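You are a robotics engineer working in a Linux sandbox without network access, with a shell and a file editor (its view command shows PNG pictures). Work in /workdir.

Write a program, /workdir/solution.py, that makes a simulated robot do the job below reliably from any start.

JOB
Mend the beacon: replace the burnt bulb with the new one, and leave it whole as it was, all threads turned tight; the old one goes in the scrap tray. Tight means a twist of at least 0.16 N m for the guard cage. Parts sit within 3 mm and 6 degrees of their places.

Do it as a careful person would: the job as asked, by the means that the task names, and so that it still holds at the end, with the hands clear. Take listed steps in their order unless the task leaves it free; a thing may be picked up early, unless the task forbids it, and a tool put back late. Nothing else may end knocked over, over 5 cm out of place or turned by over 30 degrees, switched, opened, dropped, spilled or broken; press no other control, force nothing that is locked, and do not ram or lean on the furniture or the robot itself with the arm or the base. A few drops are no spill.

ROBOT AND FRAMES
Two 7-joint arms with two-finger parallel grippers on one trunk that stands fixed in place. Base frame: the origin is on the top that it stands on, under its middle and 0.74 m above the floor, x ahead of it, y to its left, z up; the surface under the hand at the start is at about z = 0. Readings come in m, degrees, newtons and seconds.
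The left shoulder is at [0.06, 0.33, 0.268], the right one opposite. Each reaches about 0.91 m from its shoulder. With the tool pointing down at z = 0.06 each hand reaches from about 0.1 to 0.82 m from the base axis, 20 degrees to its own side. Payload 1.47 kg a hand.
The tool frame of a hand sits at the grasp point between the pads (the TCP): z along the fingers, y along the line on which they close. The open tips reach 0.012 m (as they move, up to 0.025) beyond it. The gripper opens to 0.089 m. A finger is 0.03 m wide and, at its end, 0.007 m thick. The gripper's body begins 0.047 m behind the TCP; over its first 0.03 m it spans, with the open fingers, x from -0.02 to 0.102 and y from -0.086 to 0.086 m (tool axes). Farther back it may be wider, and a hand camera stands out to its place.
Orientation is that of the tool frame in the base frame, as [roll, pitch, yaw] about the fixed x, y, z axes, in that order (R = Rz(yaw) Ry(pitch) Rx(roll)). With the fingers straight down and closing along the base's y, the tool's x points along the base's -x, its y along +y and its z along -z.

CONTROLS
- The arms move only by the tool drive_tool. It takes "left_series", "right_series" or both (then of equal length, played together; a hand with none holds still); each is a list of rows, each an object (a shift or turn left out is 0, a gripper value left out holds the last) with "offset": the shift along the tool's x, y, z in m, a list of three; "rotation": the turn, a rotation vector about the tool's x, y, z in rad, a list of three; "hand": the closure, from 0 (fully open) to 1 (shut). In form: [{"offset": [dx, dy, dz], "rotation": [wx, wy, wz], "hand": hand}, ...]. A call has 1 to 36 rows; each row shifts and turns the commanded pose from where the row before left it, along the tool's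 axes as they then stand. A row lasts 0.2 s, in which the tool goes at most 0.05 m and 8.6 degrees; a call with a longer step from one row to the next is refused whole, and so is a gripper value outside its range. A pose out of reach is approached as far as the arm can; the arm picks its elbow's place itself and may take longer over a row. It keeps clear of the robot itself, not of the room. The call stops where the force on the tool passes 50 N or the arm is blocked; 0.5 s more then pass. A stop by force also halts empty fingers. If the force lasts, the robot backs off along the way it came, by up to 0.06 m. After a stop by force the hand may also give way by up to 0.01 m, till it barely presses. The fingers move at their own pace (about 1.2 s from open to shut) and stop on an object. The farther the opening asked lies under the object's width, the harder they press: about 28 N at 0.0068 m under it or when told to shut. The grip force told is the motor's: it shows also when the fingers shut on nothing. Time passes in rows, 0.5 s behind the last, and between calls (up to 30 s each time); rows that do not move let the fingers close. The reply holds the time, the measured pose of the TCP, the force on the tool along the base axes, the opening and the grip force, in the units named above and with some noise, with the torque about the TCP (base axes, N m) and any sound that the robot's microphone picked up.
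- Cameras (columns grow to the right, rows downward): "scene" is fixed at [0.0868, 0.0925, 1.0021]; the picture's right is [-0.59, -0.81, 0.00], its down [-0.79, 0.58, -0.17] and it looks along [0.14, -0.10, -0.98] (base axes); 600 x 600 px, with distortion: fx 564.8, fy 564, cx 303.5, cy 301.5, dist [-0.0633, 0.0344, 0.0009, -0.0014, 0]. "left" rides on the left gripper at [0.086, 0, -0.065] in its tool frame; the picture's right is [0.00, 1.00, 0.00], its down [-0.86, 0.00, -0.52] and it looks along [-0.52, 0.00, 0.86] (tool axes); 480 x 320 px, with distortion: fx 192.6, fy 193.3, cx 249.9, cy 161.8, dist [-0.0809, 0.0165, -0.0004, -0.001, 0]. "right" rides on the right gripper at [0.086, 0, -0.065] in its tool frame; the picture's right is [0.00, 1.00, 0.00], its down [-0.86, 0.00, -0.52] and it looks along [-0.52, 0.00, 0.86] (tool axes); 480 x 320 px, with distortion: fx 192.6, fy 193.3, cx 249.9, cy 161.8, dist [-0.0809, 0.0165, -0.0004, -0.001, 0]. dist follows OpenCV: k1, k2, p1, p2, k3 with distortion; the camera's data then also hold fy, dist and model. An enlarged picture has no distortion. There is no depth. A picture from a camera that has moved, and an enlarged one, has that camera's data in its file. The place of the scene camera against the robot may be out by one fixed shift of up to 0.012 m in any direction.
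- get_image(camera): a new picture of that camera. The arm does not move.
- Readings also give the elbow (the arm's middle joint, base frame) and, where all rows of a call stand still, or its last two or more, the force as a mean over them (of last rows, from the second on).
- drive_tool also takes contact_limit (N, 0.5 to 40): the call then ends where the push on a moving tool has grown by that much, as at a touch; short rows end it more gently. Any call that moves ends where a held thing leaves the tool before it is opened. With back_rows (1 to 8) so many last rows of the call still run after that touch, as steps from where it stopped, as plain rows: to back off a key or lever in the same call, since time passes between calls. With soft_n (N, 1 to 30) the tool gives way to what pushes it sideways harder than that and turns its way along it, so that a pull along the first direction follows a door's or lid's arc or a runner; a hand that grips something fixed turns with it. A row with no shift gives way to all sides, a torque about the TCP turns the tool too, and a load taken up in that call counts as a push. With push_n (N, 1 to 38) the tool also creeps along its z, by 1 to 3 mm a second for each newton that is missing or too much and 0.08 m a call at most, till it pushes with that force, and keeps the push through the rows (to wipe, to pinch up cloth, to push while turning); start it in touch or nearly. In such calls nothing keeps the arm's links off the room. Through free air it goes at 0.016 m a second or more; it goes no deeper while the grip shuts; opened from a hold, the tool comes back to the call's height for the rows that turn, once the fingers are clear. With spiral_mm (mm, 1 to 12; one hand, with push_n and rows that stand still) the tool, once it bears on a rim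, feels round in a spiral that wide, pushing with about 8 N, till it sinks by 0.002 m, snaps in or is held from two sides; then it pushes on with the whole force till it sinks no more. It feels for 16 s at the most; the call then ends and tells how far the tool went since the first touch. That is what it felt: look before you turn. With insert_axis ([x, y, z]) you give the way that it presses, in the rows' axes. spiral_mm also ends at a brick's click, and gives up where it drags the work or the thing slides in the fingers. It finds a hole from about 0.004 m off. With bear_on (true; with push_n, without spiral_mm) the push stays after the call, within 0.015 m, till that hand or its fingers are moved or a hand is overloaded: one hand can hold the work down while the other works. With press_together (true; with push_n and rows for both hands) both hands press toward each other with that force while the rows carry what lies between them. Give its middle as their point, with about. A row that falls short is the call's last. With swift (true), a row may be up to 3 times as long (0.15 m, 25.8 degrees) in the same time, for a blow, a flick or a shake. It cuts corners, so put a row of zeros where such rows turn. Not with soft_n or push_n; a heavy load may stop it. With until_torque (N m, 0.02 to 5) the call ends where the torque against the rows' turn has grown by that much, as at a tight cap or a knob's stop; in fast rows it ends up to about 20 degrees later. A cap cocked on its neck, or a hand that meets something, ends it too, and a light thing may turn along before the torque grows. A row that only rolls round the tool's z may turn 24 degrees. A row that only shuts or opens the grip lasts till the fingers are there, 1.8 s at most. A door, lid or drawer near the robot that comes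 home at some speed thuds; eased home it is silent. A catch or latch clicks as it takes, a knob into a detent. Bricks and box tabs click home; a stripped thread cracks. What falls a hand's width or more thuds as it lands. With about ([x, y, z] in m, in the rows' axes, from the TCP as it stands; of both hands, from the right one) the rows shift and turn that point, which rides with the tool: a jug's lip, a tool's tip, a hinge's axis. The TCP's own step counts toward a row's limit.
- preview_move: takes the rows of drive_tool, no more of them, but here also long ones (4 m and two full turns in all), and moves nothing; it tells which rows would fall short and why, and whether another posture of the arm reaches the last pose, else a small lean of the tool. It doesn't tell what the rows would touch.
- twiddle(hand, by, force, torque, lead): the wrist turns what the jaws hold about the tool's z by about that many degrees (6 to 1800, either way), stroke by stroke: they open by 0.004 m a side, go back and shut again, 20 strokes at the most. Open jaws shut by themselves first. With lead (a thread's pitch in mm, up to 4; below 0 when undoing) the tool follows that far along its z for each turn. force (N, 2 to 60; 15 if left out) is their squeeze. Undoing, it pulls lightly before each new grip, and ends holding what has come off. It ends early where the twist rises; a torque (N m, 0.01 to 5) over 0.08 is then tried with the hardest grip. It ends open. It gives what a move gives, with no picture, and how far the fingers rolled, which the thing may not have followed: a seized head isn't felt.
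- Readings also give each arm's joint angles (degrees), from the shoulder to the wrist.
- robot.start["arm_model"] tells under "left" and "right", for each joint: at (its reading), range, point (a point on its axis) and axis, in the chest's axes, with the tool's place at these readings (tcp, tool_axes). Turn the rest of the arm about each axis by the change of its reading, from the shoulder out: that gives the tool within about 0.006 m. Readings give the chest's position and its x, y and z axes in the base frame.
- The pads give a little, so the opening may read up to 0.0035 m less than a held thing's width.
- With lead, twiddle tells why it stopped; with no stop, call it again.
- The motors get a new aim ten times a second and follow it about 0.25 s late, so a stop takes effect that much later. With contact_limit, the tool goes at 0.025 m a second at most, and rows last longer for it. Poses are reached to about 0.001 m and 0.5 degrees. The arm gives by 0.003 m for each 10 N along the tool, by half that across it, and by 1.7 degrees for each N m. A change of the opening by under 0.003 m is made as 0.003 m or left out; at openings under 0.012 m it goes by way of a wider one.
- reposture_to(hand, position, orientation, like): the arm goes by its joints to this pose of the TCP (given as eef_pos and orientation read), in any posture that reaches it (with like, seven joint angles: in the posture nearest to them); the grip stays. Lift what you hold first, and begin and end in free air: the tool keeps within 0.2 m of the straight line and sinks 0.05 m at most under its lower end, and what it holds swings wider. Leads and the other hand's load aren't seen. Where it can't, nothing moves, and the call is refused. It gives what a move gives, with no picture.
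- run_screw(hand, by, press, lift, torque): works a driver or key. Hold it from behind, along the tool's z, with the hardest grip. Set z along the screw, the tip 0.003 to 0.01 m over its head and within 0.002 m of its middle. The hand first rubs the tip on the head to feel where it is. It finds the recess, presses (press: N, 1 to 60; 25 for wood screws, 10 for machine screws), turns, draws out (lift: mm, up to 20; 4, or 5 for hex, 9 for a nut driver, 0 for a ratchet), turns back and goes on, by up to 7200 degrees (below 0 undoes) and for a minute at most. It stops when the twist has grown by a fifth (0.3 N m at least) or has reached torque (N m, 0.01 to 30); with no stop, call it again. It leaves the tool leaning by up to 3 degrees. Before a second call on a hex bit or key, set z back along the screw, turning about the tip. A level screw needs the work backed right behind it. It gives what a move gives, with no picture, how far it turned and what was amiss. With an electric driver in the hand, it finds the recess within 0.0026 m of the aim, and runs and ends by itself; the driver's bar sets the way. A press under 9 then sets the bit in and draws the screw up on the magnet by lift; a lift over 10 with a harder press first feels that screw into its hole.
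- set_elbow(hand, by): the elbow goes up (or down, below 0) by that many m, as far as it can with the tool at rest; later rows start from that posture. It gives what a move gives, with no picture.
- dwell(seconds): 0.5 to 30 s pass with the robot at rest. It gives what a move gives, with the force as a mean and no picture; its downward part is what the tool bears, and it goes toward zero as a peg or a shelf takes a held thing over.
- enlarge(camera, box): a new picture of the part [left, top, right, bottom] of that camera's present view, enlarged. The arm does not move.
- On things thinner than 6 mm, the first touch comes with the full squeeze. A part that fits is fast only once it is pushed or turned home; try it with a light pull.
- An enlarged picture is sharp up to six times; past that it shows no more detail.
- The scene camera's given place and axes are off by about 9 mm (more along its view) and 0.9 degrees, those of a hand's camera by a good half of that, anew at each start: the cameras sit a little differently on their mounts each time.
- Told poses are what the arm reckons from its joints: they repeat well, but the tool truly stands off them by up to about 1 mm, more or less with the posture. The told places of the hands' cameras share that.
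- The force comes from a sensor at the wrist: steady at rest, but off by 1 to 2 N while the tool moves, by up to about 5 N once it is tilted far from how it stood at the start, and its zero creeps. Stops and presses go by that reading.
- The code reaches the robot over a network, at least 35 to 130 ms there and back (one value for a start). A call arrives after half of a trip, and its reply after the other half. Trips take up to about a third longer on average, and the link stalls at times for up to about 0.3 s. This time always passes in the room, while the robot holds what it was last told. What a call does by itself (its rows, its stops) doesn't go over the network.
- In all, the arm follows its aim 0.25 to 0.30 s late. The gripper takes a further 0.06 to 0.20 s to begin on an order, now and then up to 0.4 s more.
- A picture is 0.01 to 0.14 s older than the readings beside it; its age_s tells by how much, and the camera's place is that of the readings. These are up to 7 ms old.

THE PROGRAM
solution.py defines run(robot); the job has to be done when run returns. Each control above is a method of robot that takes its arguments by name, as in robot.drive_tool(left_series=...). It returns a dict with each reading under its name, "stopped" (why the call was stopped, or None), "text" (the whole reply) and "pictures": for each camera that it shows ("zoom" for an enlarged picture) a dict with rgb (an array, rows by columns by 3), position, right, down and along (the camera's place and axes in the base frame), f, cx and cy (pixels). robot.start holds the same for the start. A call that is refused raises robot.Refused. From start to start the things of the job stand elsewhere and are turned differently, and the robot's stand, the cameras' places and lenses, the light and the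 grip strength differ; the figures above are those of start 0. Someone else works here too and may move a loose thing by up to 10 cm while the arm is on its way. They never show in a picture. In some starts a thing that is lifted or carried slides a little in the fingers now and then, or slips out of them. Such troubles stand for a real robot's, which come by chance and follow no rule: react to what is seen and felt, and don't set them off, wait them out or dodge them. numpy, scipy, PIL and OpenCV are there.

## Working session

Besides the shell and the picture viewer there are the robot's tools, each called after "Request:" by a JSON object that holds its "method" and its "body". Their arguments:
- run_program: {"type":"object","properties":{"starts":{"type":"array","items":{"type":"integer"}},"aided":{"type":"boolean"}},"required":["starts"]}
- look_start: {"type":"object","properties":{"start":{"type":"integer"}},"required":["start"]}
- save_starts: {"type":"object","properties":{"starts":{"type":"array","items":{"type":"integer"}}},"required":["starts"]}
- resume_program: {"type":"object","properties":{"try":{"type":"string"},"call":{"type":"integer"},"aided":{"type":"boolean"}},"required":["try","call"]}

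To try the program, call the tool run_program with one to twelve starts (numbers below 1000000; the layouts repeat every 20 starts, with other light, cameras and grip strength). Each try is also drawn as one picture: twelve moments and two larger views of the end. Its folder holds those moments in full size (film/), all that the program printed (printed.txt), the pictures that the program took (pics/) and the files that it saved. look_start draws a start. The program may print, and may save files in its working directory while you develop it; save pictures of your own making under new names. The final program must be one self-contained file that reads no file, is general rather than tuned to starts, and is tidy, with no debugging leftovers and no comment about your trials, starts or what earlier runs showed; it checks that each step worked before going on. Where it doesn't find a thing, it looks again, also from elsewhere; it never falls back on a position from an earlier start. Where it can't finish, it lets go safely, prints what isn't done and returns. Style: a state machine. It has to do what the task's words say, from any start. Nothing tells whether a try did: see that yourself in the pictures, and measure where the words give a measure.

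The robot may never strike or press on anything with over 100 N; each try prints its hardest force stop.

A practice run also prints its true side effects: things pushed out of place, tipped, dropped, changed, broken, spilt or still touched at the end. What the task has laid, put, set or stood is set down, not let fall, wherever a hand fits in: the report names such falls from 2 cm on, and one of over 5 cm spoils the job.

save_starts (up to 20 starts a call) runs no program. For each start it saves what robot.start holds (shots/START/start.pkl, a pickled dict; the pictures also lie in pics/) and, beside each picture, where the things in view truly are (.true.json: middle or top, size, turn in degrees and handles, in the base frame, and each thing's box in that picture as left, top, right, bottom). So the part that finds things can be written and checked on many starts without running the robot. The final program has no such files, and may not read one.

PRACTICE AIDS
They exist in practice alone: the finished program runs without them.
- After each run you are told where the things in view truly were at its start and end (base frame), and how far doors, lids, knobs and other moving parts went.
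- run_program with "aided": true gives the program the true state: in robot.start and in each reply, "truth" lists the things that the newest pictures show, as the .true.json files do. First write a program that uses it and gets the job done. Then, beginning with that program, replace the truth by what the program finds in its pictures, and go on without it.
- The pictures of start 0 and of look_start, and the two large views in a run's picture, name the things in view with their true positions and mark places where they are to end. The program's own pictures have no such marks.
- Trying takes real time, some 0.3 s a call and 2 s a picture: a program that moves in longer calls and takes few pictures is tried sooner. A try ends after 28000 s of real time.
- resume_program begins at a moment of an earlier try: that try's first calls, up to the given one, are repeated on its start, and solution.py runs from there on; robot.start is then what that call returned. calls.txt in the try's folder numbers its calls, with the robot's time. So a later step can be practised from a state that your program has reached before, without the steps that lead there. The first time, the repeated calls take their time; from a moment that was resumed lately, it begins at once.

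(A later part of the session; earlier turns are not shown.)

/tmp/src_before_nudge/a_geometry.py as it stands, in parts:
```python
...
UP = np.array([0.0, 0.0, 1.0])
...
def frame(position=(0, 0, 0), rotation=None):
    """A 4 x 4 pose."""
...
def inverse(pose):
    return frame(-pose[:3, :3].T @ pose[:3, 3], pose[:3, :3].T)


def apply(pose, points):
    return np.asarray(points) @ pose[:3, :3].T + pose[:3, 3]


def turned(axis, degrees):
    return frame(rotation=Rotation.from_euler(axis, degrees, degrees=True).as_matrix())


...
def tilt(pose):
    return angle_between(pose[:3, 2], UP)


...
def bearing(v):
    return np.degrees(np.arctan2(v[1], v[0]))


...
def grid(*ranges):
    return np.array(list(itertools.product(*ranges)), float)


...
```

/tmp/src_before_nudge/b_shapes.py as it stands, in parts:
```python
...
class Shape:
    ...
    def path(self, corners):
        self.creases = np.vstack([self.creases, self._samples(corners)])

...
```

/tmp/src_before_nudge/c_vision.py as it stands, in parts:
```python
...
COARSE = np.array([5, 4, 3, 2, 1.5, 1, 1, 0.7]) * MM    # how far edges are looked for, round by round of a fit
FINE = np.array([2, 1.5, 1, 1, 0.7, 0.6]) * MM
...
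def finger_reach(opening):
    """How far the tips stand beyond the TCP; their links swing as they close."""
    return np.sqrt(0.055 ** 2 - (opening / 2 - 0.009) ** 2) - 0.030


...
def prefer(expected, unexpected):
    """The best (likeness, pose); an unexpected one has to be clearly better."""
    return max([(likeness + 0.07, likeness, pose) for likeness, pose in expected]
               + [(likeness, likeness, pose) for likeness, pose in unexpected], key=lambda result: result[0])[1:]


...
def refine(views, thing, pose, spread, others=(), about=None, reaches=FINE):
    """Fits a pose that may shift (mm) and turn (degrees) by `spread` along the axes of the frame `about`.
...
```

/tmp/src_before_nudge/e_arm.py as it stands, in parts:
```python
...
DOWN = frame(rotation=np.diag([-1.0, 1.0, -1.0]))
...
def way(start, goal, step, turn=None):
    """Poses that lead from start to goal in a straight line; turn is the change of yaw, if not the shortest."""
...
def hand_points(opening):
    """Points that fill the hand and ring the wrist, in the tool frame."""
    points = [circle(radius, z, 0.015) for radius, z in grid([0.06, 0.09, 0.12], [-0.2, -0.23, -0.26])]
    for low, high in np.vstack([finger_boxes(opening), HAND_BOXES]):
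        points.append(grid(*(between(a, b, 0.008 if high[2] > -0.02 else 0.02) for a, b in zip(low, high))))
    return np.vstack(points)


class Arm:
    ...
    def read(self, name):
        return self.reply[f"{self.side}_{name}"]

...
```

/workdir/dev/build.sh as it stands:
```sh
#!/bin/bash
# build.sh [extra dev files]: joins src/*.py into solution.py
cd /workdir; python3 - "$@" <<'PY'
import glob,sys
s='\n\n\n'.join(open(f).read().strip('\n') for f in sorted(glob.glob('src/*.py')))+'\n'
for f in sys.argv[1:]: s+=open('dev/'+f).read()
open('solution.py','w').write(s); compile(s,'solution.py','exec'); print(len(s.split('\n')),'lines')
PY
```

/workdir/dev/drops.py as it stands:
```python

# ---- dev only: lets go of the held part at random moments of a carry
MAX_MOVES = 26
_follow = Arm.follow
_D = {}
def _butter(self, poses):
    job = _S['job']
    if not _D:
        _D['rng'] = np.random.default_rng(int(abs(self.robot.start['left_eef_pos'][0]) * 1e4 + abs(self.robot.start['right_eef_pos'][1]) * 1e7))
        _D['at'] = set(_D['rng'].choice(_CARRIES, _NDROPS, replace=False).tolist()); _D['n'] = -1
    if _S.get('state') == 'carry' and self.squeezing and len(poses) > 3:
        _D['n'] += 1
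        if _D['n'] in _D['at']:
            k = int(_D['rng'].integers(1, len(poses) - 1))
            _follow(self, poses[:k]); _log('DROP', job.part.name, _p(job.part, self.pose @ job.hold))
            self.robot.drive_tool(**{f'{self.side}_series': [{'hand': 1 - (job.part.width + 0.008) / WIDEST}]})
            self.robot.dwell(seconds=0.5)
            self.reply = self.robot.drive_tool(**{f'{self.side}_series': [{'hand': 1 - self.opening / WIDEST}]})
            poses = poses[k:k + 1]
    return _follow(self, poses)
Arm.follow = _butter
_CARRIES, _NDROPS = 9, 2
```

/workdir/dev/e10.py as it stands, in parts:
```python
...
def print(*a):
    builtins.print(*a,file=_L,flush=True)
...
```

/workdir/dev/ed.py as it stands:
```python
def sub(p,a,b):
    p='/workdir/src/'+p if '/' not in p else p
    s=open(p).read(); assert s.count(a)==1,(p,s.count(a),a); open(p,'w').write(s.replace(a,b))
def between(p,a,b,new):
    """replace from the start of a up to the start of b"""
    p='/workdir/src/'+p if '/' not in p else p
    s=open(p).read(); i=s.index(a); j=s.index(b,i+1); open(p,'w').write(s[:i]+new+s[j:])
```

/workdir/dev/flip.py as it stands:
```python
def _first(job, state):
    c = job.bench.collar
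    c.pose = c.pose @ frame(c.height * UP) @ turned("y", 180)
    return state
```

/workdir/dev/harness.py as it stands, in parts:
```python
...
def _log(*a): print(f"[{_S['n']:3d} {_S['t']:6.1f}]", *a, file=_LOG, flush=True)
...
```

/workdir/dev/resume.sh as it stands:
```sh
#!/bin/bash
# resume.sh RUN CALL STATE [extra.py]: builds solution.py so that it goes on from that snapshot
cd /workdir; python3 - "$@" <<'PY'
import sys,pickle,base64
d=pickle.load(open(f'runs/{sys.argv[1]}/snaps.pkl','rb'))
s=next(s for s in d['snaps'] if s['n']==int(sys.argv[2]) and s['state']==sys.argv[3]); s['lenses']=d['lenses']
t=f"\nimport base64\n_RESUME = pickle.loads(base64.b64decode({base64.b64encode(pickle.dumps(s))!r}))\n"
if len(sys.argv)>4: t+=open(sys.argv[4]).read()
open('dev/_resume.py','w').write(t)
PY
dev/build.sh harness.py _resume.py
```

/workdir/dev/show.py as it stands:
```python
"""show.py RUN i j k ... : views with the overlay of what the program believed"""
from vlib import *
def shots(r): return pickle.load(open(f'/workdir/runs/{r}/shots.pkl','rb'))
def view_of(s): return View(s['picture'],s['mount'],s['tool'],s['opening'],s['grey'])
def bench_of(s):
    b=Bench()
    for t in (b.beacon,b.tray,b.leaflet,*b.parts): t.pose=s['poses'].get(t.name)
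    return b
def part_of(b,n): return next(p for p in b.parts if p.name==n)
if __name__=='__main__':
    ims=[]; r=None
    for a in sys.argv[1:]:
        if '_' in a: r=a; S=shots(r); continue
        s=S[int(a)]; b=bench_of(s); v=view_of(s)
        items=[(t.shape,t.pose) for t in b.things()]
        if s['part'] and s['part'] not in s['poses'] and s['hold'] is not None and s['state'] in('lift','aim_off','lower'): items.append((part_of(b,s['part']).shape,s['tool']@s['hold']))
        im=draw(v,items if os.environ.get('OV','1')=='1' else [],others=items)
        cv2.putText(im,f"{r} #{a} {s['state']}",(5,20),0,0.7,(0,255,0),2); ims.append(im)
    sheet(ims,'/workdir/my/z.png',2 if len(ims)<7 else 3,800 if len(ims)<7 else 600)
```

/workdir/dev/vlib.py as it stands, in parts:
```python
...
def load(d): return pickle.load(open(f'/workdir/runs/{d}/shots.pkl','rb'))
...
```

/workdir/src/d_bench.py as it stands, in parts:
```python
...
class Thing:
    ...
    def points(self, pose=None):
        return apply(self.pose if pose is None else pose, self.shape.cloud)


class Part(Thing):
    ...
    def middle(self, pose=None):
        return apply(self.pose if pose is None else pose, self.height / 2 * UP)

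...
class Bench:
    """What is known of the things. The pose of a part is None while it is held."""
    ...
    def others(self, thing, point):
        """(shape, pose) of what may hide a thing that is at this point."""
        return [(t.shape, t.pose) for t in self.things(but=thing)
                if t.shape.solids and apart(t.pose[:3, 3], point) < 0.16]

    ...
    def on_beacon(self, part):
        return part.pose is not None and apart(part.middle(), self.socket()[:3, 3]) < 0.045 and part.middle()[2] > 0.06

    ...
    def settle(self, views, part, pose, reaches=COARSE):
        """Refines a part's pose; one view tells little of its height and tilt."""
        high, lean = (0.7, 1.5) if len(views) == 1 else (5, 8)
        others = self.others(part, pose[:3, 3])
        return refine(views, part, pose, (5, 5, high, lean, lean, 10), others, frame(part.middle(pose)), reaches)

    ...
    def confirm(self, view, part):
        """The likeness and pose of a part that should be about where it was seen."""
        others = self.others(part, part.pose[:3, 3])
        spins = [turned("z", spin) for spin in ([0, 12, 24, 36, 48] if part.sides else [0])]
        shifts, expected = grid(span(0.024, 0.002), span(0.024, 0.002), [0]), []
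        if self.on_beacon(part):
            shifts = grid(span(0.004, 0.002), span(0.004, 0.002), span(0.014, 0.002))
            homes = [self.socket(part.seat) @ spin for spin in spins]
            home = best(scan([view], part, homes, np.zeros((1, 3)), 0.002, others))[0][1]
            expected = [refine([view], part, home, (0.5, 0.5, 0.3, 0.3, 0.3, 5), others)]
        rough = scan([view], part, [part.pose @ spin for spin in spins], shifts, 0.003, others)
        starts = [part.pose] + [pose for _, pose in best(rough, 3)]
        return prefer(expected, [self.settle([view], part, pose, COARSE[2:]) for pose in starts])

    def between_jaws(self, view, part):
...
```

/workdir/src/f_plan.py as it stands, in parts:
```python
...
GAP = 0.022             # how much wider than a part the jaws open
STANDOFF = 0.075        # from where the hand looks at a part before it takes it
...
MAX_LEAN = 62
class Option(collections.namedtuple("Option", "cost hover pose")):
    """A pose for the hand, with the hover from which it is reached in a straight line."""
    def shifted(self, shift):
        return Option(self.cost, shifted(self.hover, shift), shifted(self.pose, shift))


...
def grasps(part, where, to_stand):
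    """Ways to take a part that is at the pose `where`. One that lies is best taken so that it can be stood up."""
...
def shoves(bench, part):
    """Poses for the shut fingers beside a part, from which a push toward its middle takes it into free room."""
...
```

```bash
cd /workdir; grep -vE "dwell|DESCEND|LIFT|AIM_OFF|RELEASE|CHECK" runs/034_start58/log.txt | cut -c1-190 | head -60
```

```text
[207    0.0] APPROACH holding collar SOCKET left elbow (55.0 378.9 562.0)
[208  402.9] MAKE_ROOM holding collar SOCKET left elbow (55.0 378.9 562.0)
[208  402.9] SHOVE holding collar SOCKET left elbow (55.0 378.9 562.0)
[212  413.1]    l 15 {'contact_limit': 4} p=(324.7 348.3 41.6) F=[0.2, 0.2, 0.5] Tz=-0.02 w=0.0 j7=-86.7 e=0.56  
[214  418.6]    l 19 {'contact_limit': 6} p=(340.8 400.7 41.9) F=[0.4, -0.1, 0.4] Tz=-0.03 w=0.0 j7=-98.6 e=0.56  
[215  421.0] SEARCH holding collar SOCKET left elbow (-42.1 428.9 529.0)
[220  425.2]   confirm #1 0.1s holding collar 0.54 (349.8 434.0 13.0) tilt 178.8 yaw 80 ERR (0.8 -0.0 0.0) true tilt 0 yaw -90.0
[227  434.8]   pinpoint #3 1.1s holding collar 0.76 (349.6 434.0 12.5) tilt 0.4 yaw -0 ERR (0.6 -0.0 -0.5) true tilt 0 yaw -90.0
[227  434.8] APPROACH holding collar SOCKET left elbow (-19.0 368.2 553.2)
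[231  440.0]   confirm #4 0.1s holding collar 0.87 (349.9 433.8 13.2) tilt 0.3 yaw -0 ERR (0.9 -0.2 0.2) true tilt 0 yaw -90.0
[234  445.4]    l 15 {'contact_limit': 5} p=(348.6 434.3 36.6) F=[0.1, 0.3, 0.3] Tz=-0.02 w=0.0623 j7=-23.1 e=0.56  
[235  445.4]   between_jaws #5 0.0s holding collar 0.89 (350.0 434.0 12.9) tilt 0.4 yaw -0 ERR (1.0 -0.0 -0.1) true tilt 0 yaw -90.0
[237  449.5]    l 6 {'contact_limit': 12} p=(348.2 434.6 66.9) F=[0.2, 0.3, 0.3] Tz=-0.02 w=0.0403 j7=-19.1 e=0.56  
[238  449.5]   in_hand #6 0.1s holding collar 0.93 hold (0.5 -0.3 35.9) swing 0.6 | (349.7 433.8 43.2) tilt 0.3 yaw 0 ERR (0.7 -0.2 0.2) true tilt 0 yaw -90.0
[238  449.5] CARRY holding collar SOCKET left elbow (33.2 366.8 562.0)
[242  457.3]   in_hand #7 0.2s holding collar 0.88 hold (0.5 -0.4 36.0) swing 0.6 | (340.8 99.0 157.7) tilt 0.7 yaw -90 ERR (0.8 -1.0 -0.3) true tilt 1 yaw -180.0
[242  457.3]   sight_beacon #7 0.1s (340.8 99.3 0.0) tilt 0.0 yaw -90
[242  457.3] LOWER holding collar SOCKET left elbow (45.0 370.2 563.0)
[244  465.0]    l 27 {'contact_limit': 3} p=(340.3 100.3 114.0) F=[0.0, 0.2, 0.3] Tz=-0.02 w=0.0403 j7=-57.6 e=0.56  
[245  469.2]    l 25 {'contact_limit': 3} p=(340.0 100.5 98.8) F=[0.0, 0.4, 1.0] Tz=-0.03 w=0.0403 j7=-58.1 e=0.56 stopped in row 18 (left hand): the force on the to 
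[248  472.9]   confirm #8 0.2s holding collar 0.74 (340.4 99.3 75.5) tilt 0.1 yaw -90 ERR (0.4 -0.7 0.5) true tilt 0 yaw -180.0
[248  472.9] APPROACH dome SOCKET left elbow (45.9 365.9 563.2)
[249  474.5] MAKE_ROOM dome SOCKET left elbow (45.9 365.9 563.2)
[249  474.5] SHOVE dome SOCKET left elbow (45.9 365.9 563.2)
[253  485.1]    l 16 {'contact_limit': 4} p=(328.6 -5.6 55.2) F=[0.2, 0.3, 0.5] Tz=-0.02 w=0.0 j7=-9.0 e=0.55  
[254  490.9]    l 26 {'contact_limit': 6} p=(262.1 -43.7 56.1) F=[0.6, 0.4, 0.8] Tz=-0.02 w=0.0 j7=2.1 e=0.55  
[256  494.4] SEARCH dome SOCKET left elbow (85.2 284.9 561.1)
[260  499.0]   confirm #10 0.1s dome 0.27 (227.5 -69.0 23.4) tilt 90.8 yaw 66 ERR (4.5 0.0 -1.6) true tilt 90 yaw -7.0
[260  499.0]   candidates #10 0.3s dome [0] 0.42 (355.3 -85.3 37.6) tilt 2.0 yaw 0 ERR (132.3 -16.3 12.6) true tilt 90 yaw -7.0 | 0.37 (221.8 -78.9 37.5) tilt 0.0 yaw 0 ERR (-1.2 -9.9 12.5) 
[261  499.0]   confirm #11 0.1s dome 0.34 (355.2 -84.8 37.6) tilt 2.2 yaw 0 ERR (132.2 -15.8 12.6) true tilt 90 yaw -7.0
[267  508.1]   pinpoint #13 24.5s dome 0.44 (350.7 -104.0 41.9) tilt 116.8 yaw 90 ERR (127.7 -35.0 16.9) true tilt 90 yaw -7.0
[268  508.1]   confirm #14 0.1s dome 0.36 (229.4 -58.5 37.5) tilt 1.0 yaw -0 ERR (6.4 10.5 12.5) true tilt 90 yaw -7.0
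[274  540.6]   pinpoint #16 18.3s dome 0.69 (223.9 -68.4 21.8) tilt 90.4 yaw 85 ERR (0.9 0.6 -3.2) true tilt 90 yaw -7.0
[274  540.6] APPROACH dome SOCKET left elbow (78.1 295.0 563.0)
[278  564.7]   confirm #17 0.1s dome 0.70 (223.8 -65.8 22.3) tilt 90.8 yaw 84 ERR (0.8 3.2 -2.7) true tilt 90 yaw -7.0
[281  569.9]    l 15 {'contact_limit': 5} p=(222.1 -81.3 31.3) F=[-0.1, 0.1, 0.5] Tz=-0.03 w=0.073 j7=-21.2 e=0.48  
[282  569.9]   between_jaws #18 0.0s dome 0.59 (223.8 -65.0 22.5) tilt 90.5 yaw 84 ERR (0.8 4.0 -2.5) true tilt 90 yaw -7.0
[284  573.9]    l 6 {'contact_limit': 12} p=(222.4 -81.5 61.4) F=[0.1, 0.1, -0.2] Tz=-0.01 w=0.0502 j7=-21.4 e=0.49  
[285  573.9]   in_hand #19 0.1s dome 0.92 hold (-41.2 0.2 29.0) swing 60.9 | (223.9 -69.2 56.2) tilt 91.6 yaw 67 ERR (-0.1 -0.2 1.2) true tilt 90 yaw -8.0
[285  573.9] CARRY dome SOCKET left elbow (88.0 138.1 493.9)
[288  582.1]   in_hand #20 0.1s dome 0.91 hold (-39.6 0.2 29.4) swing 60.1 | (198.7 -80.2 149.5) tilt 1.1 yaw -180 ERR (0.7 -0.2 1.5) true tilt 2 yaw -147.0
[288  582.1] LOWER dome TABLE left elbow (182.0 189.9 501.1)
[290  591.3]    l 36 {'contact_limit': 3} p=(206.8 -80.1 70.5) F=[0.4, 0.2, -0.2] Tz=-0.02 w=0.0502 j7=-151.6 e=0.47  
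[291  592.5]    l 3 {'contact_limit': 3} p=(207.0 -80.0 63.1) F=[0.2, 0.3, -0.3] Tz=0.0 w=0.0502 j7=-152.0 e=0.46  
[292  596.0]    l 24 {'contact_limit': 3} p=(207.5 -79.7 50.5) F=[-0.1, 0.2, 1.1] Tz=-0.01 w=0.0502 j7=-153.3 e=0.46 stopped in row 14 (left hand): the force on the to 
[295  599.6]   confirm #21 0.1s dome 0.91 (199.9 -80.1 38.0) tilt 0.5 yaw -180 ERR (-0.1 -1.1 1.0) true tilt 0 yaw -147.0
[295  599.6] APPROACH dome SOCKET left elbow (234.0 162.1 440.9)
[298  604.6]   confirm #22 0.1s dome 0.93 (200.0 -79.8 38.0) tilt 0.1 yaw -180 ERR (0.0 -0.8 1.0) true tilt 0 yaw -147.0
[301  609.8]    l 15 {'contact_limit': 5} p=(199.1 -79.1 52.0) F=[0.3, 0.2, 0.5] Tz=-0.01 w=0.0737 j7=-59.4 e=0.55  
[302  609.8]   between_jaws #23 0.0s dome 0.83 (199.8 -80.0 37.3) tilt 0.8 yaw -180 ERR (-0.2 -1.0 0.3) true tilt 0 yaw -147.0
[304  613.8]    l 6 {'contact_limit': 12} p=(199.6 -78.9 82.8) F=[0.1, 0.1, -0.3] Tz=-0.02 w=0.0509 j7=-59.1 e=0.55  
[305  613.8]   in_hand #24 0.1s dome 0.79 hold (-0.6 -0.4 52.2) swing 0.4 | (199.5 -79.5 67.6) tilt 0.2 yaw -180 ERR (0.5 -0.5 -0.4) true tilt 0 yaw -147.0
[305  613.8] CARRY dome SOCKET left elbow (87.1 248.1 552.9)
[308  619.0]   in_hand #25 0.1s dome 0.83 hold (-0.7 -0.4 52.4) swing 0.5 | (341.2 98.9 183.4) tilt 0.4 yaw -90 ERR (0.2 -0.1 0.4) true tilt 0 yaw -57.0
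[308  619.0]   sight_beacon #25 0.0s (341.0 99.3 0.0) tilt 0.0 yaw -90
[308  619.0] LOWER dome SOCKET left elbow (40.0 375.0 562.0)
[310  627.0]    l 29 {'contact_limit': 3} p=(340.3 99.8 126.3) F=[0.2, 0.0, -0.5] Tz=-0.01 w=0.0509 j7=2.3 e=0.56  
[311  629.0]    l 25 {'contact_limit': 3} p=(340.5 99.5 121.2) F=[0.0, 0.1, -0.6] Tz=-0.01 w=0.0509 j7=2.1 e=0.56 stopped in row 7 (left hand): the force on the too 
[312  647.4]    l 3 {'push_n': 4, 'spiral_mm': 4} p=(339.8 101.2 110.3) F=[-2.3, -9.0, 2.8] Tz=-0.01 w=0.0509 j7=2.4 e=0.57  ['the left tool went since the first touch: [-0.0008, 0.0019, 0.0
[317  653.6]   confirm #26 0.1s dome 0.79 (340.7 99.9 95.6) tilt 0.1 yaw -90 ERR (0.7 -1.1 0.6) true tilt 0 yaw -56.0
```

```bash
cd /workdir/dev; python3 - <<'E'
from ed import *
between('f_plan.py','def grasps(','def shoves(','''def grasps(part, where, to_stand):
    """Ways to take a part that is at the pose `where`. One that lies is best taken so that it can be stood up."""
    shallower = between(0, 0.015, 0.003)
    if tilt(where) < 35:
        spins, swings, shallower = range(90, 450, 60 if part.sides else 20), [0], [0]
    elif tilt(where) < 145:
        spins, swings = bearing(where[2]) + np.array([0, 180]), range(-90, 91, 15)
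    else:       # on its head, only a part with a plain round wall can be taken
        spins, swings = [] if part.sides else range(0, 360, 30), (-135, 135)
    options = []
    for spin, swing, short in grid(spins, swings, shallower):
        height = part.floor + 0.012 * np.cos(np.radians(swing)) + 0.015 * abs(np.sin(np.radians(swing)))
        pinch = where @ turned("z", spin) @ frame(height * UP) @ DOWN @ turned("y", swing)
        pose = pinch @ frame((0, 0, 0.012 - finger_reach(part.width) - short))
        lean = 180 - tilt(pose)
        if lean < MAX_LEAN:
            hand = apply(inverse(where) @ pose, hand_points(part.width))
            awkward = to_stand and (abs(swing) > MAX_LEAN or hand[:, 2].min() < 0.006)
            cost = lean + abs(swing) * to_stand + 6000 * short + 500 * awkward
            options.append(Option(cost, pose @ frame((0, 0, -STANDOFF)), pose))
    return options


''')
E
cd ..; dev/resume.sh 027_start58 207 approach dev/flip.py
```

```text
1776 lines
```

Request:
{"method": "resume_program", "body": {"try": "027_start58", "call": 207, "aided": true}}

```text
start 58: the program ran to its end; ended at 433 s after 18 calls; force stops 0; side effects: none; picture: runs/035_start58/film.png
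truly, at the start (base frame, m): bulb middle [0.368, 0.265, 0.029], turned 105.0 degrees; beacon dome middle [0.34, 0.1, 0.095], turned -90.0 degrees; guard cage middle [0.34, 0.1, 0.106], turned -90.0 degrees; scrap tray top [0.35, -0.13, 0.004], turned -90.0 degrees; leaflet middle [0.562, 0.216, 0.133], turned -85.0 degrees; scrap tray middle [0.35, -0.13, 0.015], turned -90.0 degrees
truly, at the end (base frame, m): bulb middle [0.34, 0.1, 0.087], turned 90.0 degrees; holding collar middle [0.34, 0.4, 0.013], turned -100.0 degrees; beacon dome middle [0.263, -0.044, 0.026], turned -25.0 degrees; guard cage middle [0.181, 0.041, 0.048], turned -92.0 degrees
Stopped, as there is no place to set the holding collar down. Not done: fit the holding collar, fit the dome, fit the guard cage, tighten the cage.
```

```bash
cd /workdir; grep -vE "dwell|DESCEND|LIFT|AIM_OFF|RELEASE|CHECK" runs/035_start58/log.txt | cut -c1-190 | head -50
```

```text
[207    0.0] APPROACH holding collar SOCKET left elbow (55.0 378.9 562.0)
[212  408.9]   confirm #0 0.1s holding collar 0.65 (340.6 400.0 13.0) tilt 179.4 yaw 80 ERR (0.6 -1.0 0.0) true tilt 0 yaw -100.0
[215  414.5]    l 16 {'contact_limit': 5} p=(333.6 418.9 29.6) F=[0.3, 0.1, 0.4] Tz=-0.04 w=0.0627 j7=-112.3 e=0.46  
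[216  414.5]   between_jaws #1 0.0s holding collar 0.66 (340.4 399.8 12.8) tilt 179.3 yaw 80 ERR (0.4 -1.2 -0.2) true tilt 0 yaw -100.0
[218  418.0]    l 6 {'contact_limit': 12} p=(333.2 418.7 60.0) F=[0.3, 0.1, 0.2] Tz=-0.05 w=0.0407 j7=-110.2 e=0.47  
[219  418.0]   in_hand #2 0.3s holding collar 0.63 hold (10.3 -0.2 16.3) swing 135.0 | (340.6 399.9 43.2) tilt 179.4 yaw 80 ERR (0.6 -0.1 0.2) true tilt 0 yaw -100.0
[219  418.0] CARRY holding collar SOCKET left elbow (-60.9 512.0 470.1)
[219  418.0] GIVE_UP holding collar TABLE left elbow (-60.9 512.0 470.1) there is no place to set the holding collar down
[219  418.0] CARRY holding collar TABLE left elbow (-60.9 512.0 470.1)
[219  418.0] GIVE_UP holding collar TABLE left elbow (-60.9 512.0 470.1) there is no place to set the holding collar down
[219  418.0] SET_DOWN_HERE holding collar TABLE left elbow (-60.9 512.0 470.1)
[220  425.4]    l 17 {'contact_limit': 3} p=(334.4 419.2 30.0) F=[0.6, 0.7, 1.2] Tz=-0.04 w=0.0407 j7=-112.0 e=0.46 stopped in row 15 (left hand): the force on the to 
[223  429.0]   confirm #3 0.1s holding collar 0.64 (340.7 399.5 13.2) tilt 179.5 yaw 80 ERR (0.7 -0.5 0.2) true tilt 0 yaw -100.0
[223  429.0] RETIRE holding collar TABLE left elbow (-81.0 496.2 471.1)
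[225  433.4] REPORT holding collar TABLE left elbow (43.1 389.0 558.9)
[225  433.4] END moves 7 upsets 2 handovers 0 twist None trouble there is no place to set the holding collar down cpu 6
```

```bash
cd /workdir/dev; cat > t14.py <<'E'
import sys; sys.argv=['']
from show import *
for f in ('e_arm','f_plan'): exec(open(f'/workdir/src/{f}.py').read())
d=pickle.load(open('/workdir/runs/035_start58/snaps.pkl','rb'))
s=[s for s in d['snaps'] if s['state']=='carry'][0]
hold=s['plain']['hold']; print(hold)
b=Bench(); part=b.collar
swing=np.degrees(np.arctan2(hold[0,2],-hold[2,2])); print(swing)
lean=swing-np.copysign(90,swing)
pose=DOWN@turned('y',lean)
base=np.r_[part.middle(pose@hold)[:2],part.points(pose@hold)[:,2].min()]
pose=shifted(pose,-base); print(pose@hold, tilt(pose@hold))
hand=hand_points(part.width+GAP)+(finger_reach(part.width)-finger_reach(part.width+GAP))*UP
P=apply(pose,hand); print(P[:,2].min(), hand[P[:,2].argmin()])
E
python3 t14.py
```

```text
[[-0.62  0.35 -0.71  0.01]
 [-0.49 -0.87  0.   -0.  ]
 [-0.61  0.35  0.71  0.02]
 [ 0.    0.    0.    1.  ]]
-135.01022967249483
[[ 0.    0.    1.   -0.01]
 [-0.49 -0.87  0.   -0.  ]
 [ 0.87 -0.49  0.    0.02]
 [ 0.    0.    0.    1.  ]] 90.0
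-0.0021402921060993604 [ 0.1  -0.02 -0.04]
```

```bash
cd /workdir/dev; python3 - <<'E'
from ed import *
sub('f_plan.py','''    shallower = between(0, 0.015, 0.003)
''','''    floor, shallower = part.floor, between(0, 0.015, 0.003)
''')
sub('f_plan.py','''    else:       # on its head, only a part with a plain round wall can be taken
        spins, swings = [] if part.sides else range(0, 360, 30), (-135, 135)
''','''    else:       # on its head, only a round part can be taken: by its foot, so that it can be laid down
        spins, swings, floor, shallower = [] if part.sides else range(0, 360, 30), (-120, 120), -0.003, [0.004]
''')
sub('f_plan.py','height = part.floor + 0.012','height = floor + 0.012')
E
cd ..; dev/resume.sh 027_start58 207 approach dev/flip.py
```

```text
1776 lines
```

Request:
{"method": "resume_program", "body": {"try": "027_start58", "call": 207, "aided": true}}

```text
start 58: the program ran to its end; ended at 776 s after 188 calls; force stops 0; side effects: none; picture: runs/036_start58/film.png
truly, at the start (base frame, m): bulb middle [0.368, 0.265, 0.029], turned 105.0 degrees; beacon dome middle [0.34, 0.1, 0.095], turned -90.0 degrees; guard cage middle [0.34, 0.1, 0.106], turned -90.0 degrees; scrap tray top [0.35, -0.13, 0.004], turned -90.0 degrees; leaflet middle [0.562, 0.216, 0.133], turned -85.0 degrees; scrap tray middle [0.35, -0.13, 0.015], turned -90.0 degrees
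truly, at the end (base frame, m): bulb middle [0.34, 0.1, 0.087], turned 90.0 degrees; holding collar middle [0.34, 0.1, 0.075], turned 95.0 degrees; beacon dome middle [0.34, 0.1, 0.095], turned -57.0 degrees; guard cage middle [0.34, 0.1, 0.106], turned -91.0 degrees; burnt bulb middle [0.35, -0.13, 0.033], turned -90.0 degrees; scrap tray top [0.35, -0.13, 0.004], turned -90.0 degrees
The beacon is mended; the cage was turned to 0.29 N m.
```

```bash
cd /workdir; grep -vE "dwell|DESCEND|LIFT|AIM_OFF|RELEASE|CHECK" runs/036_start58/log.txt | cut -c1-190 | head -56
```

```text
[207    0.0] APPROACH holding collar SOCKET left elbow (55.0 378.9 562.0)
[212  409.0]   confirm #0 0.1s holding collar 0.64 (340.6 400.5 13.0) tilt 179.5 yaw 80 ERR (0.6 -0.5 0.0) true tilt 0 yaw -100.0
[215  414.3]    l 15 {'contact_limit': 5} p=(335.3 414.2 29.6) F=[-0.1, -0.1, 0.4] Tz=0.0 w=0.0627 j7=-117.8 e=0.41  
[216  414.3]   between_jaws #1 0.0s holding collar 0.72 (341.1 399.4 12.5) tilt 179.1 yaw 80 ERR (1.1 -1.6 -0.5) true tilt 0 yaw -100.0
[218  418.0]    l 6 {'contact_limit': 12} p=(335.5 414.5 59.7) F=[0.2, 0.2, 0.1] Tz=-0.05 w=0.0407 j7=-115.7 e=0.42  
[219  418.0]   in_hand #2 0.2s holding collar 0.80 hold (2.1 -0.1 16.3) swing 120.2 | (341.3 399.3 40.6) tilt 179.6 yaw 80 ERR (1.3 -1.7 -2.4) true tilt 0 yaw -100.0
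[219  418.0] CARRY holding collar SOCKET left elbow (-79.9 545.0 420.0)
[222  424.8]   in_hand #3 0.0s holding collar 0.65 hold (2.3 -0.1 15.2) swing 120.2 | (340.5 299.6 130.4) tilt 90.0 yaw 29 ERR (-0.5 1.6 -0.6) true tilt 90 yaw -150.0
[222  424.8] LOWER holding collar TABLE left elbow (72.0 330.0 564.9)
[224  434.1]    l 36 {'contact_limit': 3} p=(348.7 285.3 57.8) F=[0.2, 0.4, 0.0] Tz=-0.01 w=0.0407 j7=-22.9 e=0.56  
[226  436.2]    l 2 {'contact_limit': 3} p=(348.6 284.0 51.7) F=[0.5, 0.1, 0.1] Tz=-0.01 w=0.0407 j7=-22.6 e=0.56  
[227  440.5]    l 24 {'contact_limit': 3} p=(348.1 284.7 35.0) F=[0.1, 0.0, 0.9] Tz=0.0 w=0.0407 j7=-21.7 e=0.55 stopped in row 18 (left hand): the force on the to 
[230  444.3]   confirm #4 0.0s holding collar 0.57 (341.6 299.9 20.1) tilt 90.0 yaw 30 ERR (0.6 -0.1 -0.9) true tilt 90 yaw -150.0
[230  444.3] APPROACH holding collar SOCKET left elbow (116.9 302.0 559.0)
[233  449.2]   confirm #5 0.1s holding collar 0.79 (342.5 299.0 20.2) tilt 88.2 yaw 27 ERR (1.5 -1.0 -0.8) true tilt 90 yaw -150.0
[236  454.7]    l 16 {'contact_limit': 5} p=(327.7 325.5 27.8) F=[0.2, -0.1, 0.2] Tz=-0.04 w=0.0631 j7=-113.3 e=0.41  
[237  454.7]   between_jaws #6 0.0s holding collar 0.81 (342.5 299.2 20.1) tilt 88.9 yaw 28 ERR (1.5 -0.8 -0.9) true tilt 90 yaw -150.0
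[239  458.7]    l 6 {'contact_limit': 12} p=(327.3 324.5 58.0) F=[0.4, 0.1, 0.0] Tz=-0.07 w=0.0407 j7=-109.0 e=0.42  
[240  458.7]   in_hand #7 0.1s holding collar 0.72 hold (15.1 -0.4 39.7) swing 30.2 | (342.3 298.6 50.6) tilt 88.4 yaw 28 ERR (0.3 -0.4 -0.4) true tilt 90 yaw -150.0
[240  458.7] CARRY holding collar SOCKET left elbow (-101.1 525.0 424.8)
[243  465.2]   in_hand #8 0.0s holding collar 0.76 hold (15.1 -0.5 39.9) swing 30.2 | (340.0 300.9 121.3) tilt 1.0 yaw -29 ERR (0.0 -0.1 -0.7) true tilt 178 yaw 155.0
[243  465.2] LOWER holding collar TABLE left elbow (58.9 336.0 566.0)
[245  474.6]    l 36 {'contact_limit': 3} p=(341.0 296.5 61.2) F=[0.2, 0.2, 0.3] Tz=-0.02 w=0.0407 j7=-23.7 e=0.56  
[247  476.5]    l 1 {'contact_limit': 3} p=(342.9 294.3 58.8) F=[-0.1, 0.2, 0.3] Tz=-0.03 w=0.0407 j7=-23.5 e=0.56  
[248  480.6]    l 24 {'contact_limit': 3} p=(343.0 294.4 43.2) F=[0.2, 0.5, 0.8] Tz=-0.01 w=0.0407 j7=-22.5 e=0.56 stopped in row 18 (left hand): the force on the to 
[251  484.4]   confirm #9 0.1s holding collar 0.83 (340.1 299.7 12.7) tilt 1.6 yaw -29 ERR (0.1 -0.3 -0.3) true tilt 180 yaw 155.0
[251  484.4] APPROACH holding collar SOCKET left elbow (106.1 309.2 561.1)
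[254  487.4]   confirm #10 0.0s holding collar 0.66 (340.8 299.1 13.1) tilt 1.7 yaw -29 ERR (0.8 -0.9 0.1) true tilt 180 yaw 155.0
[257  492.6]    l 15 {'contact_limit': 5} p=(339.5 300.1 36.2) F=[0.2, -0.1, 0.4] Tz=-0.02 w=0.0627 j7=-46.4 e=0.56  
[258  492.6]   between_jaws #11 0.0s holding collar 0.77 (340.9 299.3 13.4) tilt 1.9 yaw -29 ERR (0.9 -0.7 0.4) true tilt 180 yaw 155.0
[260  496.0]    l 6 {'contact_limit': 12} p=(340.1 300.1 66.1) F=[0.0, 0.1, 0.2] Tz=-0.02 w=0.0407 j7=-45.1 e=0.56  
[261  496.0]   in_hand #12 0.0s holding collar 0.70 hold (-0.2 -0.2 35.5) swing 2.6 | (341.0 298.8 43.1) tilt 2.3 yaw -29 ERR (1.0 -1.2 0.1) true tilt 180 yaw 155.0
[261  496.0] CARRY holding collar SOCKET left elbow (22.0 363.0 561.0)
[264  501.2]   in_hand #13 0.1s holding collar 0.72 hold (-0.3 -0.2 35.6) swing 2.6 | (340.9 99.0 158.8) tilt 0.2 yaw -90 ERR (-0.1 -1.0 0.8) true tilt 177 yaw 94.0
[264  501.2]   sight_beacon #13 0.0s (340.8 99.4 0.0) tilt 0.0 yaw -90
[264  501.2] LOWER holding collar SOCKET left elbow (39.9 365.8 563.0)
[266  508.8]    l 27 {'contact_limit': 3} p=(341.3 101.6 114.3) F=[0.2, 0.0, 0.3] Tz=-0.02 w=0.0407 j7=-83.1 e=0.57  
[267  512.8]    l 25 {'contact_limit': 3} p=(340.9 101.0 99.1) F=[0.3, 0.1, 0.2] Tz=-0.02 w=0.0407 j7=-83.7 e=0.56 stopped in row 18 (left hand): the force on the to 
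[270  516.5]   confirm #14 0.1s holding collar 0.68 (340.2 98.7 76.4) tilt 2.2 yaw -90 ERR (0.2 -1.3 1.4) true tilt 180 yaw 95.0
[270  516.5] APPROACH dome SOCKET left elbow (41.2 363.1 563.0)
[271  518.0] MAKE_ROOM dome SOCKET left elbow (41.2 363.1 563.0)
[271  518.0] SHOVE dome SOCKET left elbow (41.2 363.1 563.0)
[275  528.0]    l 16 {'contact_limit': 4} p=(328.9 -5.3 56.0) F=[-0.2, 0.4, 0.6] Tz=-0.01 w=0.0 j7=-7.2 e=0.55  
[276  533.8]    l 26 {'contact_limit': 6} p=(263.2 -43.0 55.8) F=[0.4, 0.3, 0.6] Tz=-0.01 w=0.0 j7=3.7 e=0.55  
[277  536.2] SEARCH dome SOCKET left elbow (85.3 285.0 561.0)
[281  540.9]   confirm #16 0.1s dome 0.35 (226.1 -67.9 23.4) tilt 90.6 yaw 69 ERR (3.1 0.1 -1.6) true tilt 90 yaw -9.0
[287  548.9]   pinpoint #18 17.6s dome 0.70 (223.4 -68.6 24.0) tilt 90.2 yaw 72 ERR (0.4 -0.6 -1.0) true tilt 90 yaw -9.0
[287  548.9] APPROACH dome SOCKET left elbow (81.0 281.1 561.0)
[291  572.6]   confirm #19 0.1s dome 0.80 (223.0 -67.7 24.4) tilt 90.1 yaw 68 ERR (-0.0 0.3 -0.6) true tilt 90 yaw -9.0
[294  578.3]    l 16 {'contact_limit': 5} p=(220.7 -83.6 33.4) F=[0.0, 0.2, 0.1] Tz=-0.02 w=0.0733 j7=-10.6 e=0.48  
[295  578.3]   between_jaws #20 0.0s dome 0.83 (222.9 -68.6 24.7) tilt 89.7 yaw -93 ERR (-0.1 -0.6 -0.3) true tilt 90 yaw -9.0
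[297  582.4]    l 6 {'contact_limit': 12} p=(221.0 -82.9 63.5) F=[0.0, 0.2, -0.3] Tz=-0.02 w=0.0502 j7=-12.0 e=0.49  
[298  582.4]   in_hand #21 0.1s dome 0.90 hold (-42.6 0.3 33.2) swing 60.0 | (223.3 -67.6 55.5) tilt 90.4 yaw 61 ERR (-0.7 -0.6 0.5) true tilt 90 yaw -8.0
[298  582.4] CARRY dome SOCKET left elbow (142.0 155.0 494.1)
[301  592.4]   in_hand #22 0.1s dome 0.83 hold (-41.4 0.7 33.8) swing 59.6 | (199.0 -79.6 149.3) tilt 1.0 yaw -180 ERR (0.0 0.4 1.3) true tilt 1 yaw -147.0
[301  592.4] LOWER dome TABLE left elbow (225.0 233.9 495.8)
```

```bash
cd /workdir/dev; OV=0 python3 show.py 036_start58 4 5 9 10 11 0
```

```text
(no output)
```

View /workdir/my/z.png

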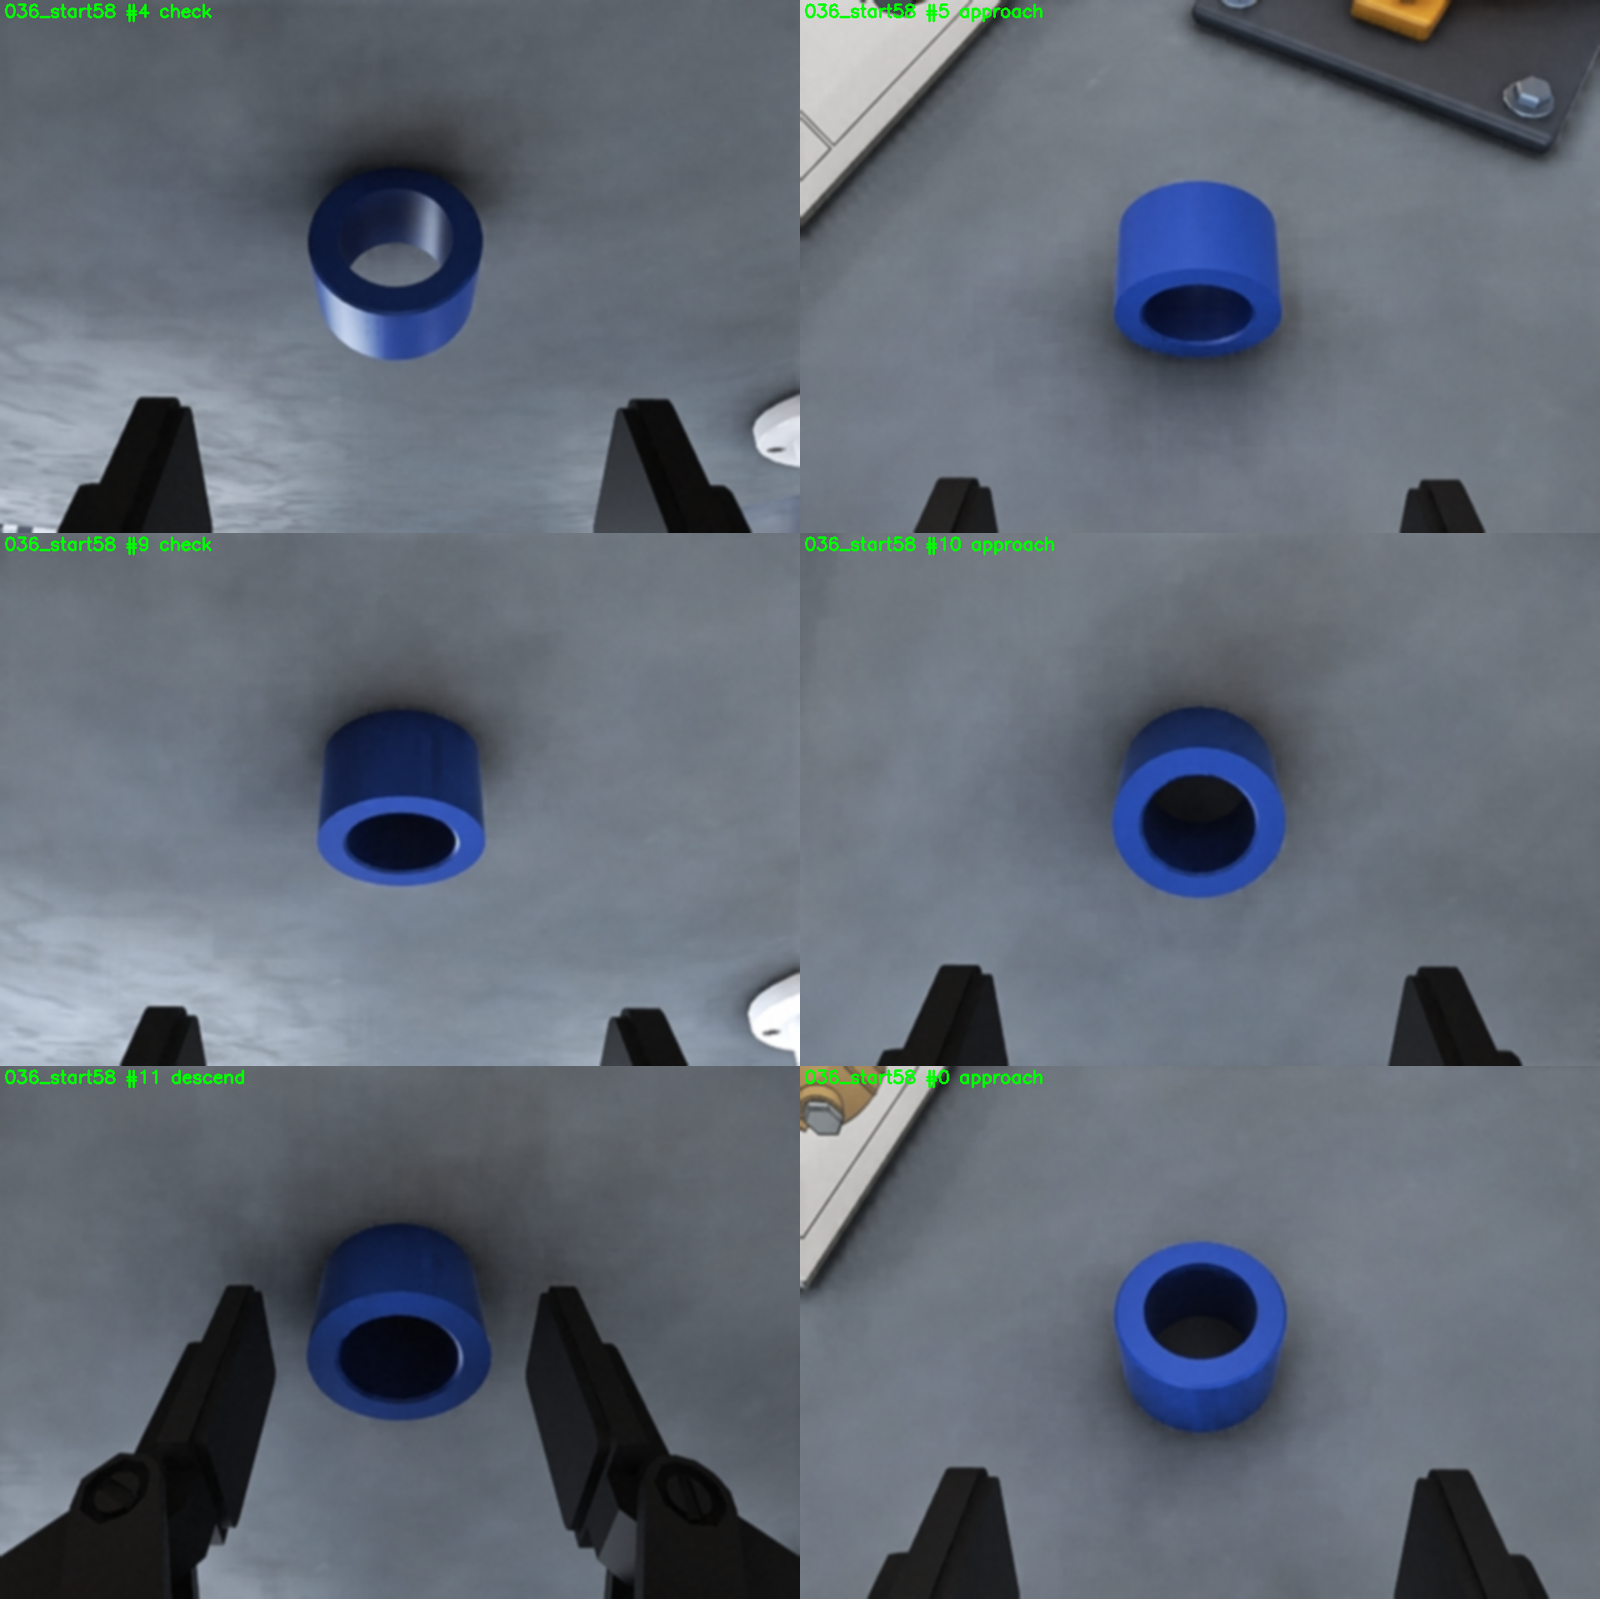

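```bash
cd /workdir/dev; cat > t15.py <<'E'
import sys; sys.argv=['']
from show import *
def both(s,pose=None):
    b=bench_of(s); c=b.collar; v=view_of(s); pose=c.pose if pose is None else pose
    out=[]
    for P in (pose,pose@frame(c.height*UP)@turned('y',180)):
        l,P=b.settle([v],c,P); l2,P=refine([v],c,P,(1,1,1,.3,.3,1),b.others(c,P[:3,3]))
        out.append(l2)
    return out
res=[]
for r in sorted(glob.glob('/workdir/runs/02[67]*')):
    r=os.path.basename(r); S=shots(r); row=[]
    for i,s in enumerate(S):
        if s['part']=='holding collar' and s['state'] in('approach','check','descend') and 'holding collar' in s['poses'] and s['poses']['holding collar'][2,3]<0.01:
            a,f=both(s); row.append(f"{s['state'][:3]} {a:.2f}/{f:.2f}"); res.append(a-f)
    print(r,row)
print(np.sort(res).round(2))
S=shots('036_start58')
for i in (0,1,4,5,6,9,10,11): print(i,'(believed, truth)',np.round(both(S[i]),2))
E
python3 t15.py
```

```text
026_start40 ['che 0.77/0.66', 'app 0.80/0.60', 'des 0.82/0.68']
026_start41 ['che 0.75/0.62', 'app 0.81/0.63', 'des 0.85/0.67']
026_start42 ['che 0.86/0.61', 'app 0.86/0.62', 'des 0.85/0.71']
026_start43 ['che 0.81/0.62', 'app 0.84/0.64', 'des 0.84/0.69']
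026_start44 ['che 0.78/0.62', 'app 0.73/0.64', 'des 0.86/0.73']
026_start45 ['che 0.84/0.64', 'app 0.83/0.64', 'des 0.85/0.73']
026_start46 []
026_start47 ['che 0.77/0.65', 'app 0.76/0.67', 'des 0.80/0.71']
026_start48 ['che 0.83/0.60', 'app 0.84/0.61', 'des 0.88/0.69']
026_start49 ['che 0.82/0.61', 'app 0.84/0.65', 'des 0.85/0.71']
026_start50 ['che 0.80/0.60', 'app 0.82/0.60', 'des 0.83/0.68']
026_start51 ['che 0.80/0.66', 'app 0.78/0.66', 'des 0.89/0.73']
027_start52 ['che 0.88/0.62', 'app 0.76/0.65', 'des 0.84/0.69']
027_start53 ['che 0.77/0.60', 'app 0.77/0.61', 'des 0.78/0.67']
027_start54 ['che 0.76/0.66', 'app 0.80/0.67', 'des 0.00/0.00', 'app 0.83/0.66', 'des 0.85/0.73']
027_start55 ['che 0.81/0.62', 'app 0.75/0.66', 'des 0.79/0.73']
027_start56 ['che 0.83/0.64', 'app 0.83/0.67', 'des 0.91/0.70']
027_start57 ['che 0.80/0.63', 'app 0.77/0.65', 'des 0.86/0.69']
027_start58 ['che 0.77/0.66', 'app 0.74/0.66', 'des 0.82/0.73']
027_start59 ['che 0.74/0.59', 'app 0.76/0.60', 'des 0.83/0.69']
[0.   0.06 0.08 0.09 0.09 0.09 0.09 0.09 0.1  0.11 0.11 0.11 0.11 0.12 0.12 0.12 0.12 0.13 0.13 0.13 0.13 0.13 0.13 0.14 0.14 0.14 0.15 0.15 0.15 0.15 0.16 0.16 0.16 0.16 0.16 0.17 0.17 0.17 0.17
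 0.18 0.19 0.19 0.19 0.19 0.19 0.19 0.19 0.19 0.2  0.2  0.2  0.21 0.21 0.22 0.23 0.24 0.24 0.24 0.26]
0 (believed, truth) [0.63 0.86]
1 (believed, truth) [0.74 0.83]
4 (believed, truth) [0.58 0.71]
5 (believed, truth) [0.8  0.91]
6 (believed, truth) [0.81 0.86]
9 (believed, truth) [0.82 0.9 ]
10 (believed, truth) [0.66 0.79]
11 (believed, truth) [0.77 0.9 ]
```

```bash
cd /workdir/dev; python3 - <<'E'
from ed import *
sub('d_bench.py','''        return prefer(expected, [self.settle([view], part, pose, COARSE[2:]) for pose in starts])
''','''        likeness, pose = prefer(expected, [self.settle([view], part, pose, COARSE[2:]) for pose in starts])
        if part is self.collar and not self.on_beacon(part):        # only their chamfers tell its two ends apart
            flipped = pose @ frame(part.height * UP) @ turned("y", 180)
            return prefer([(likeness, pose)], [self.settle([view], part, flipped, FINE)])
        return likeness, pose
''')
sub('/workdir/dev/drops.py',"""            _follow(self, poses[:k]); _log(""","""            _follow(self, poses[:k])
            if _D['rng'].random() < 0.5: _follow(self, way(self.aim, shifted(self.aim @ turned('y', _D['rng'].uniform(15, 45)), 0.01 * UP), 0.02)); poses = [self.aim] * len(poses)
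            _log(""")
sub('/workdir/dev/drops.py',"MAX_MOVES = 26","MAX_MOVES = 32")
E
cd ..; dev/build.sh harness.py drops.py
```

```text
1797 lines
```

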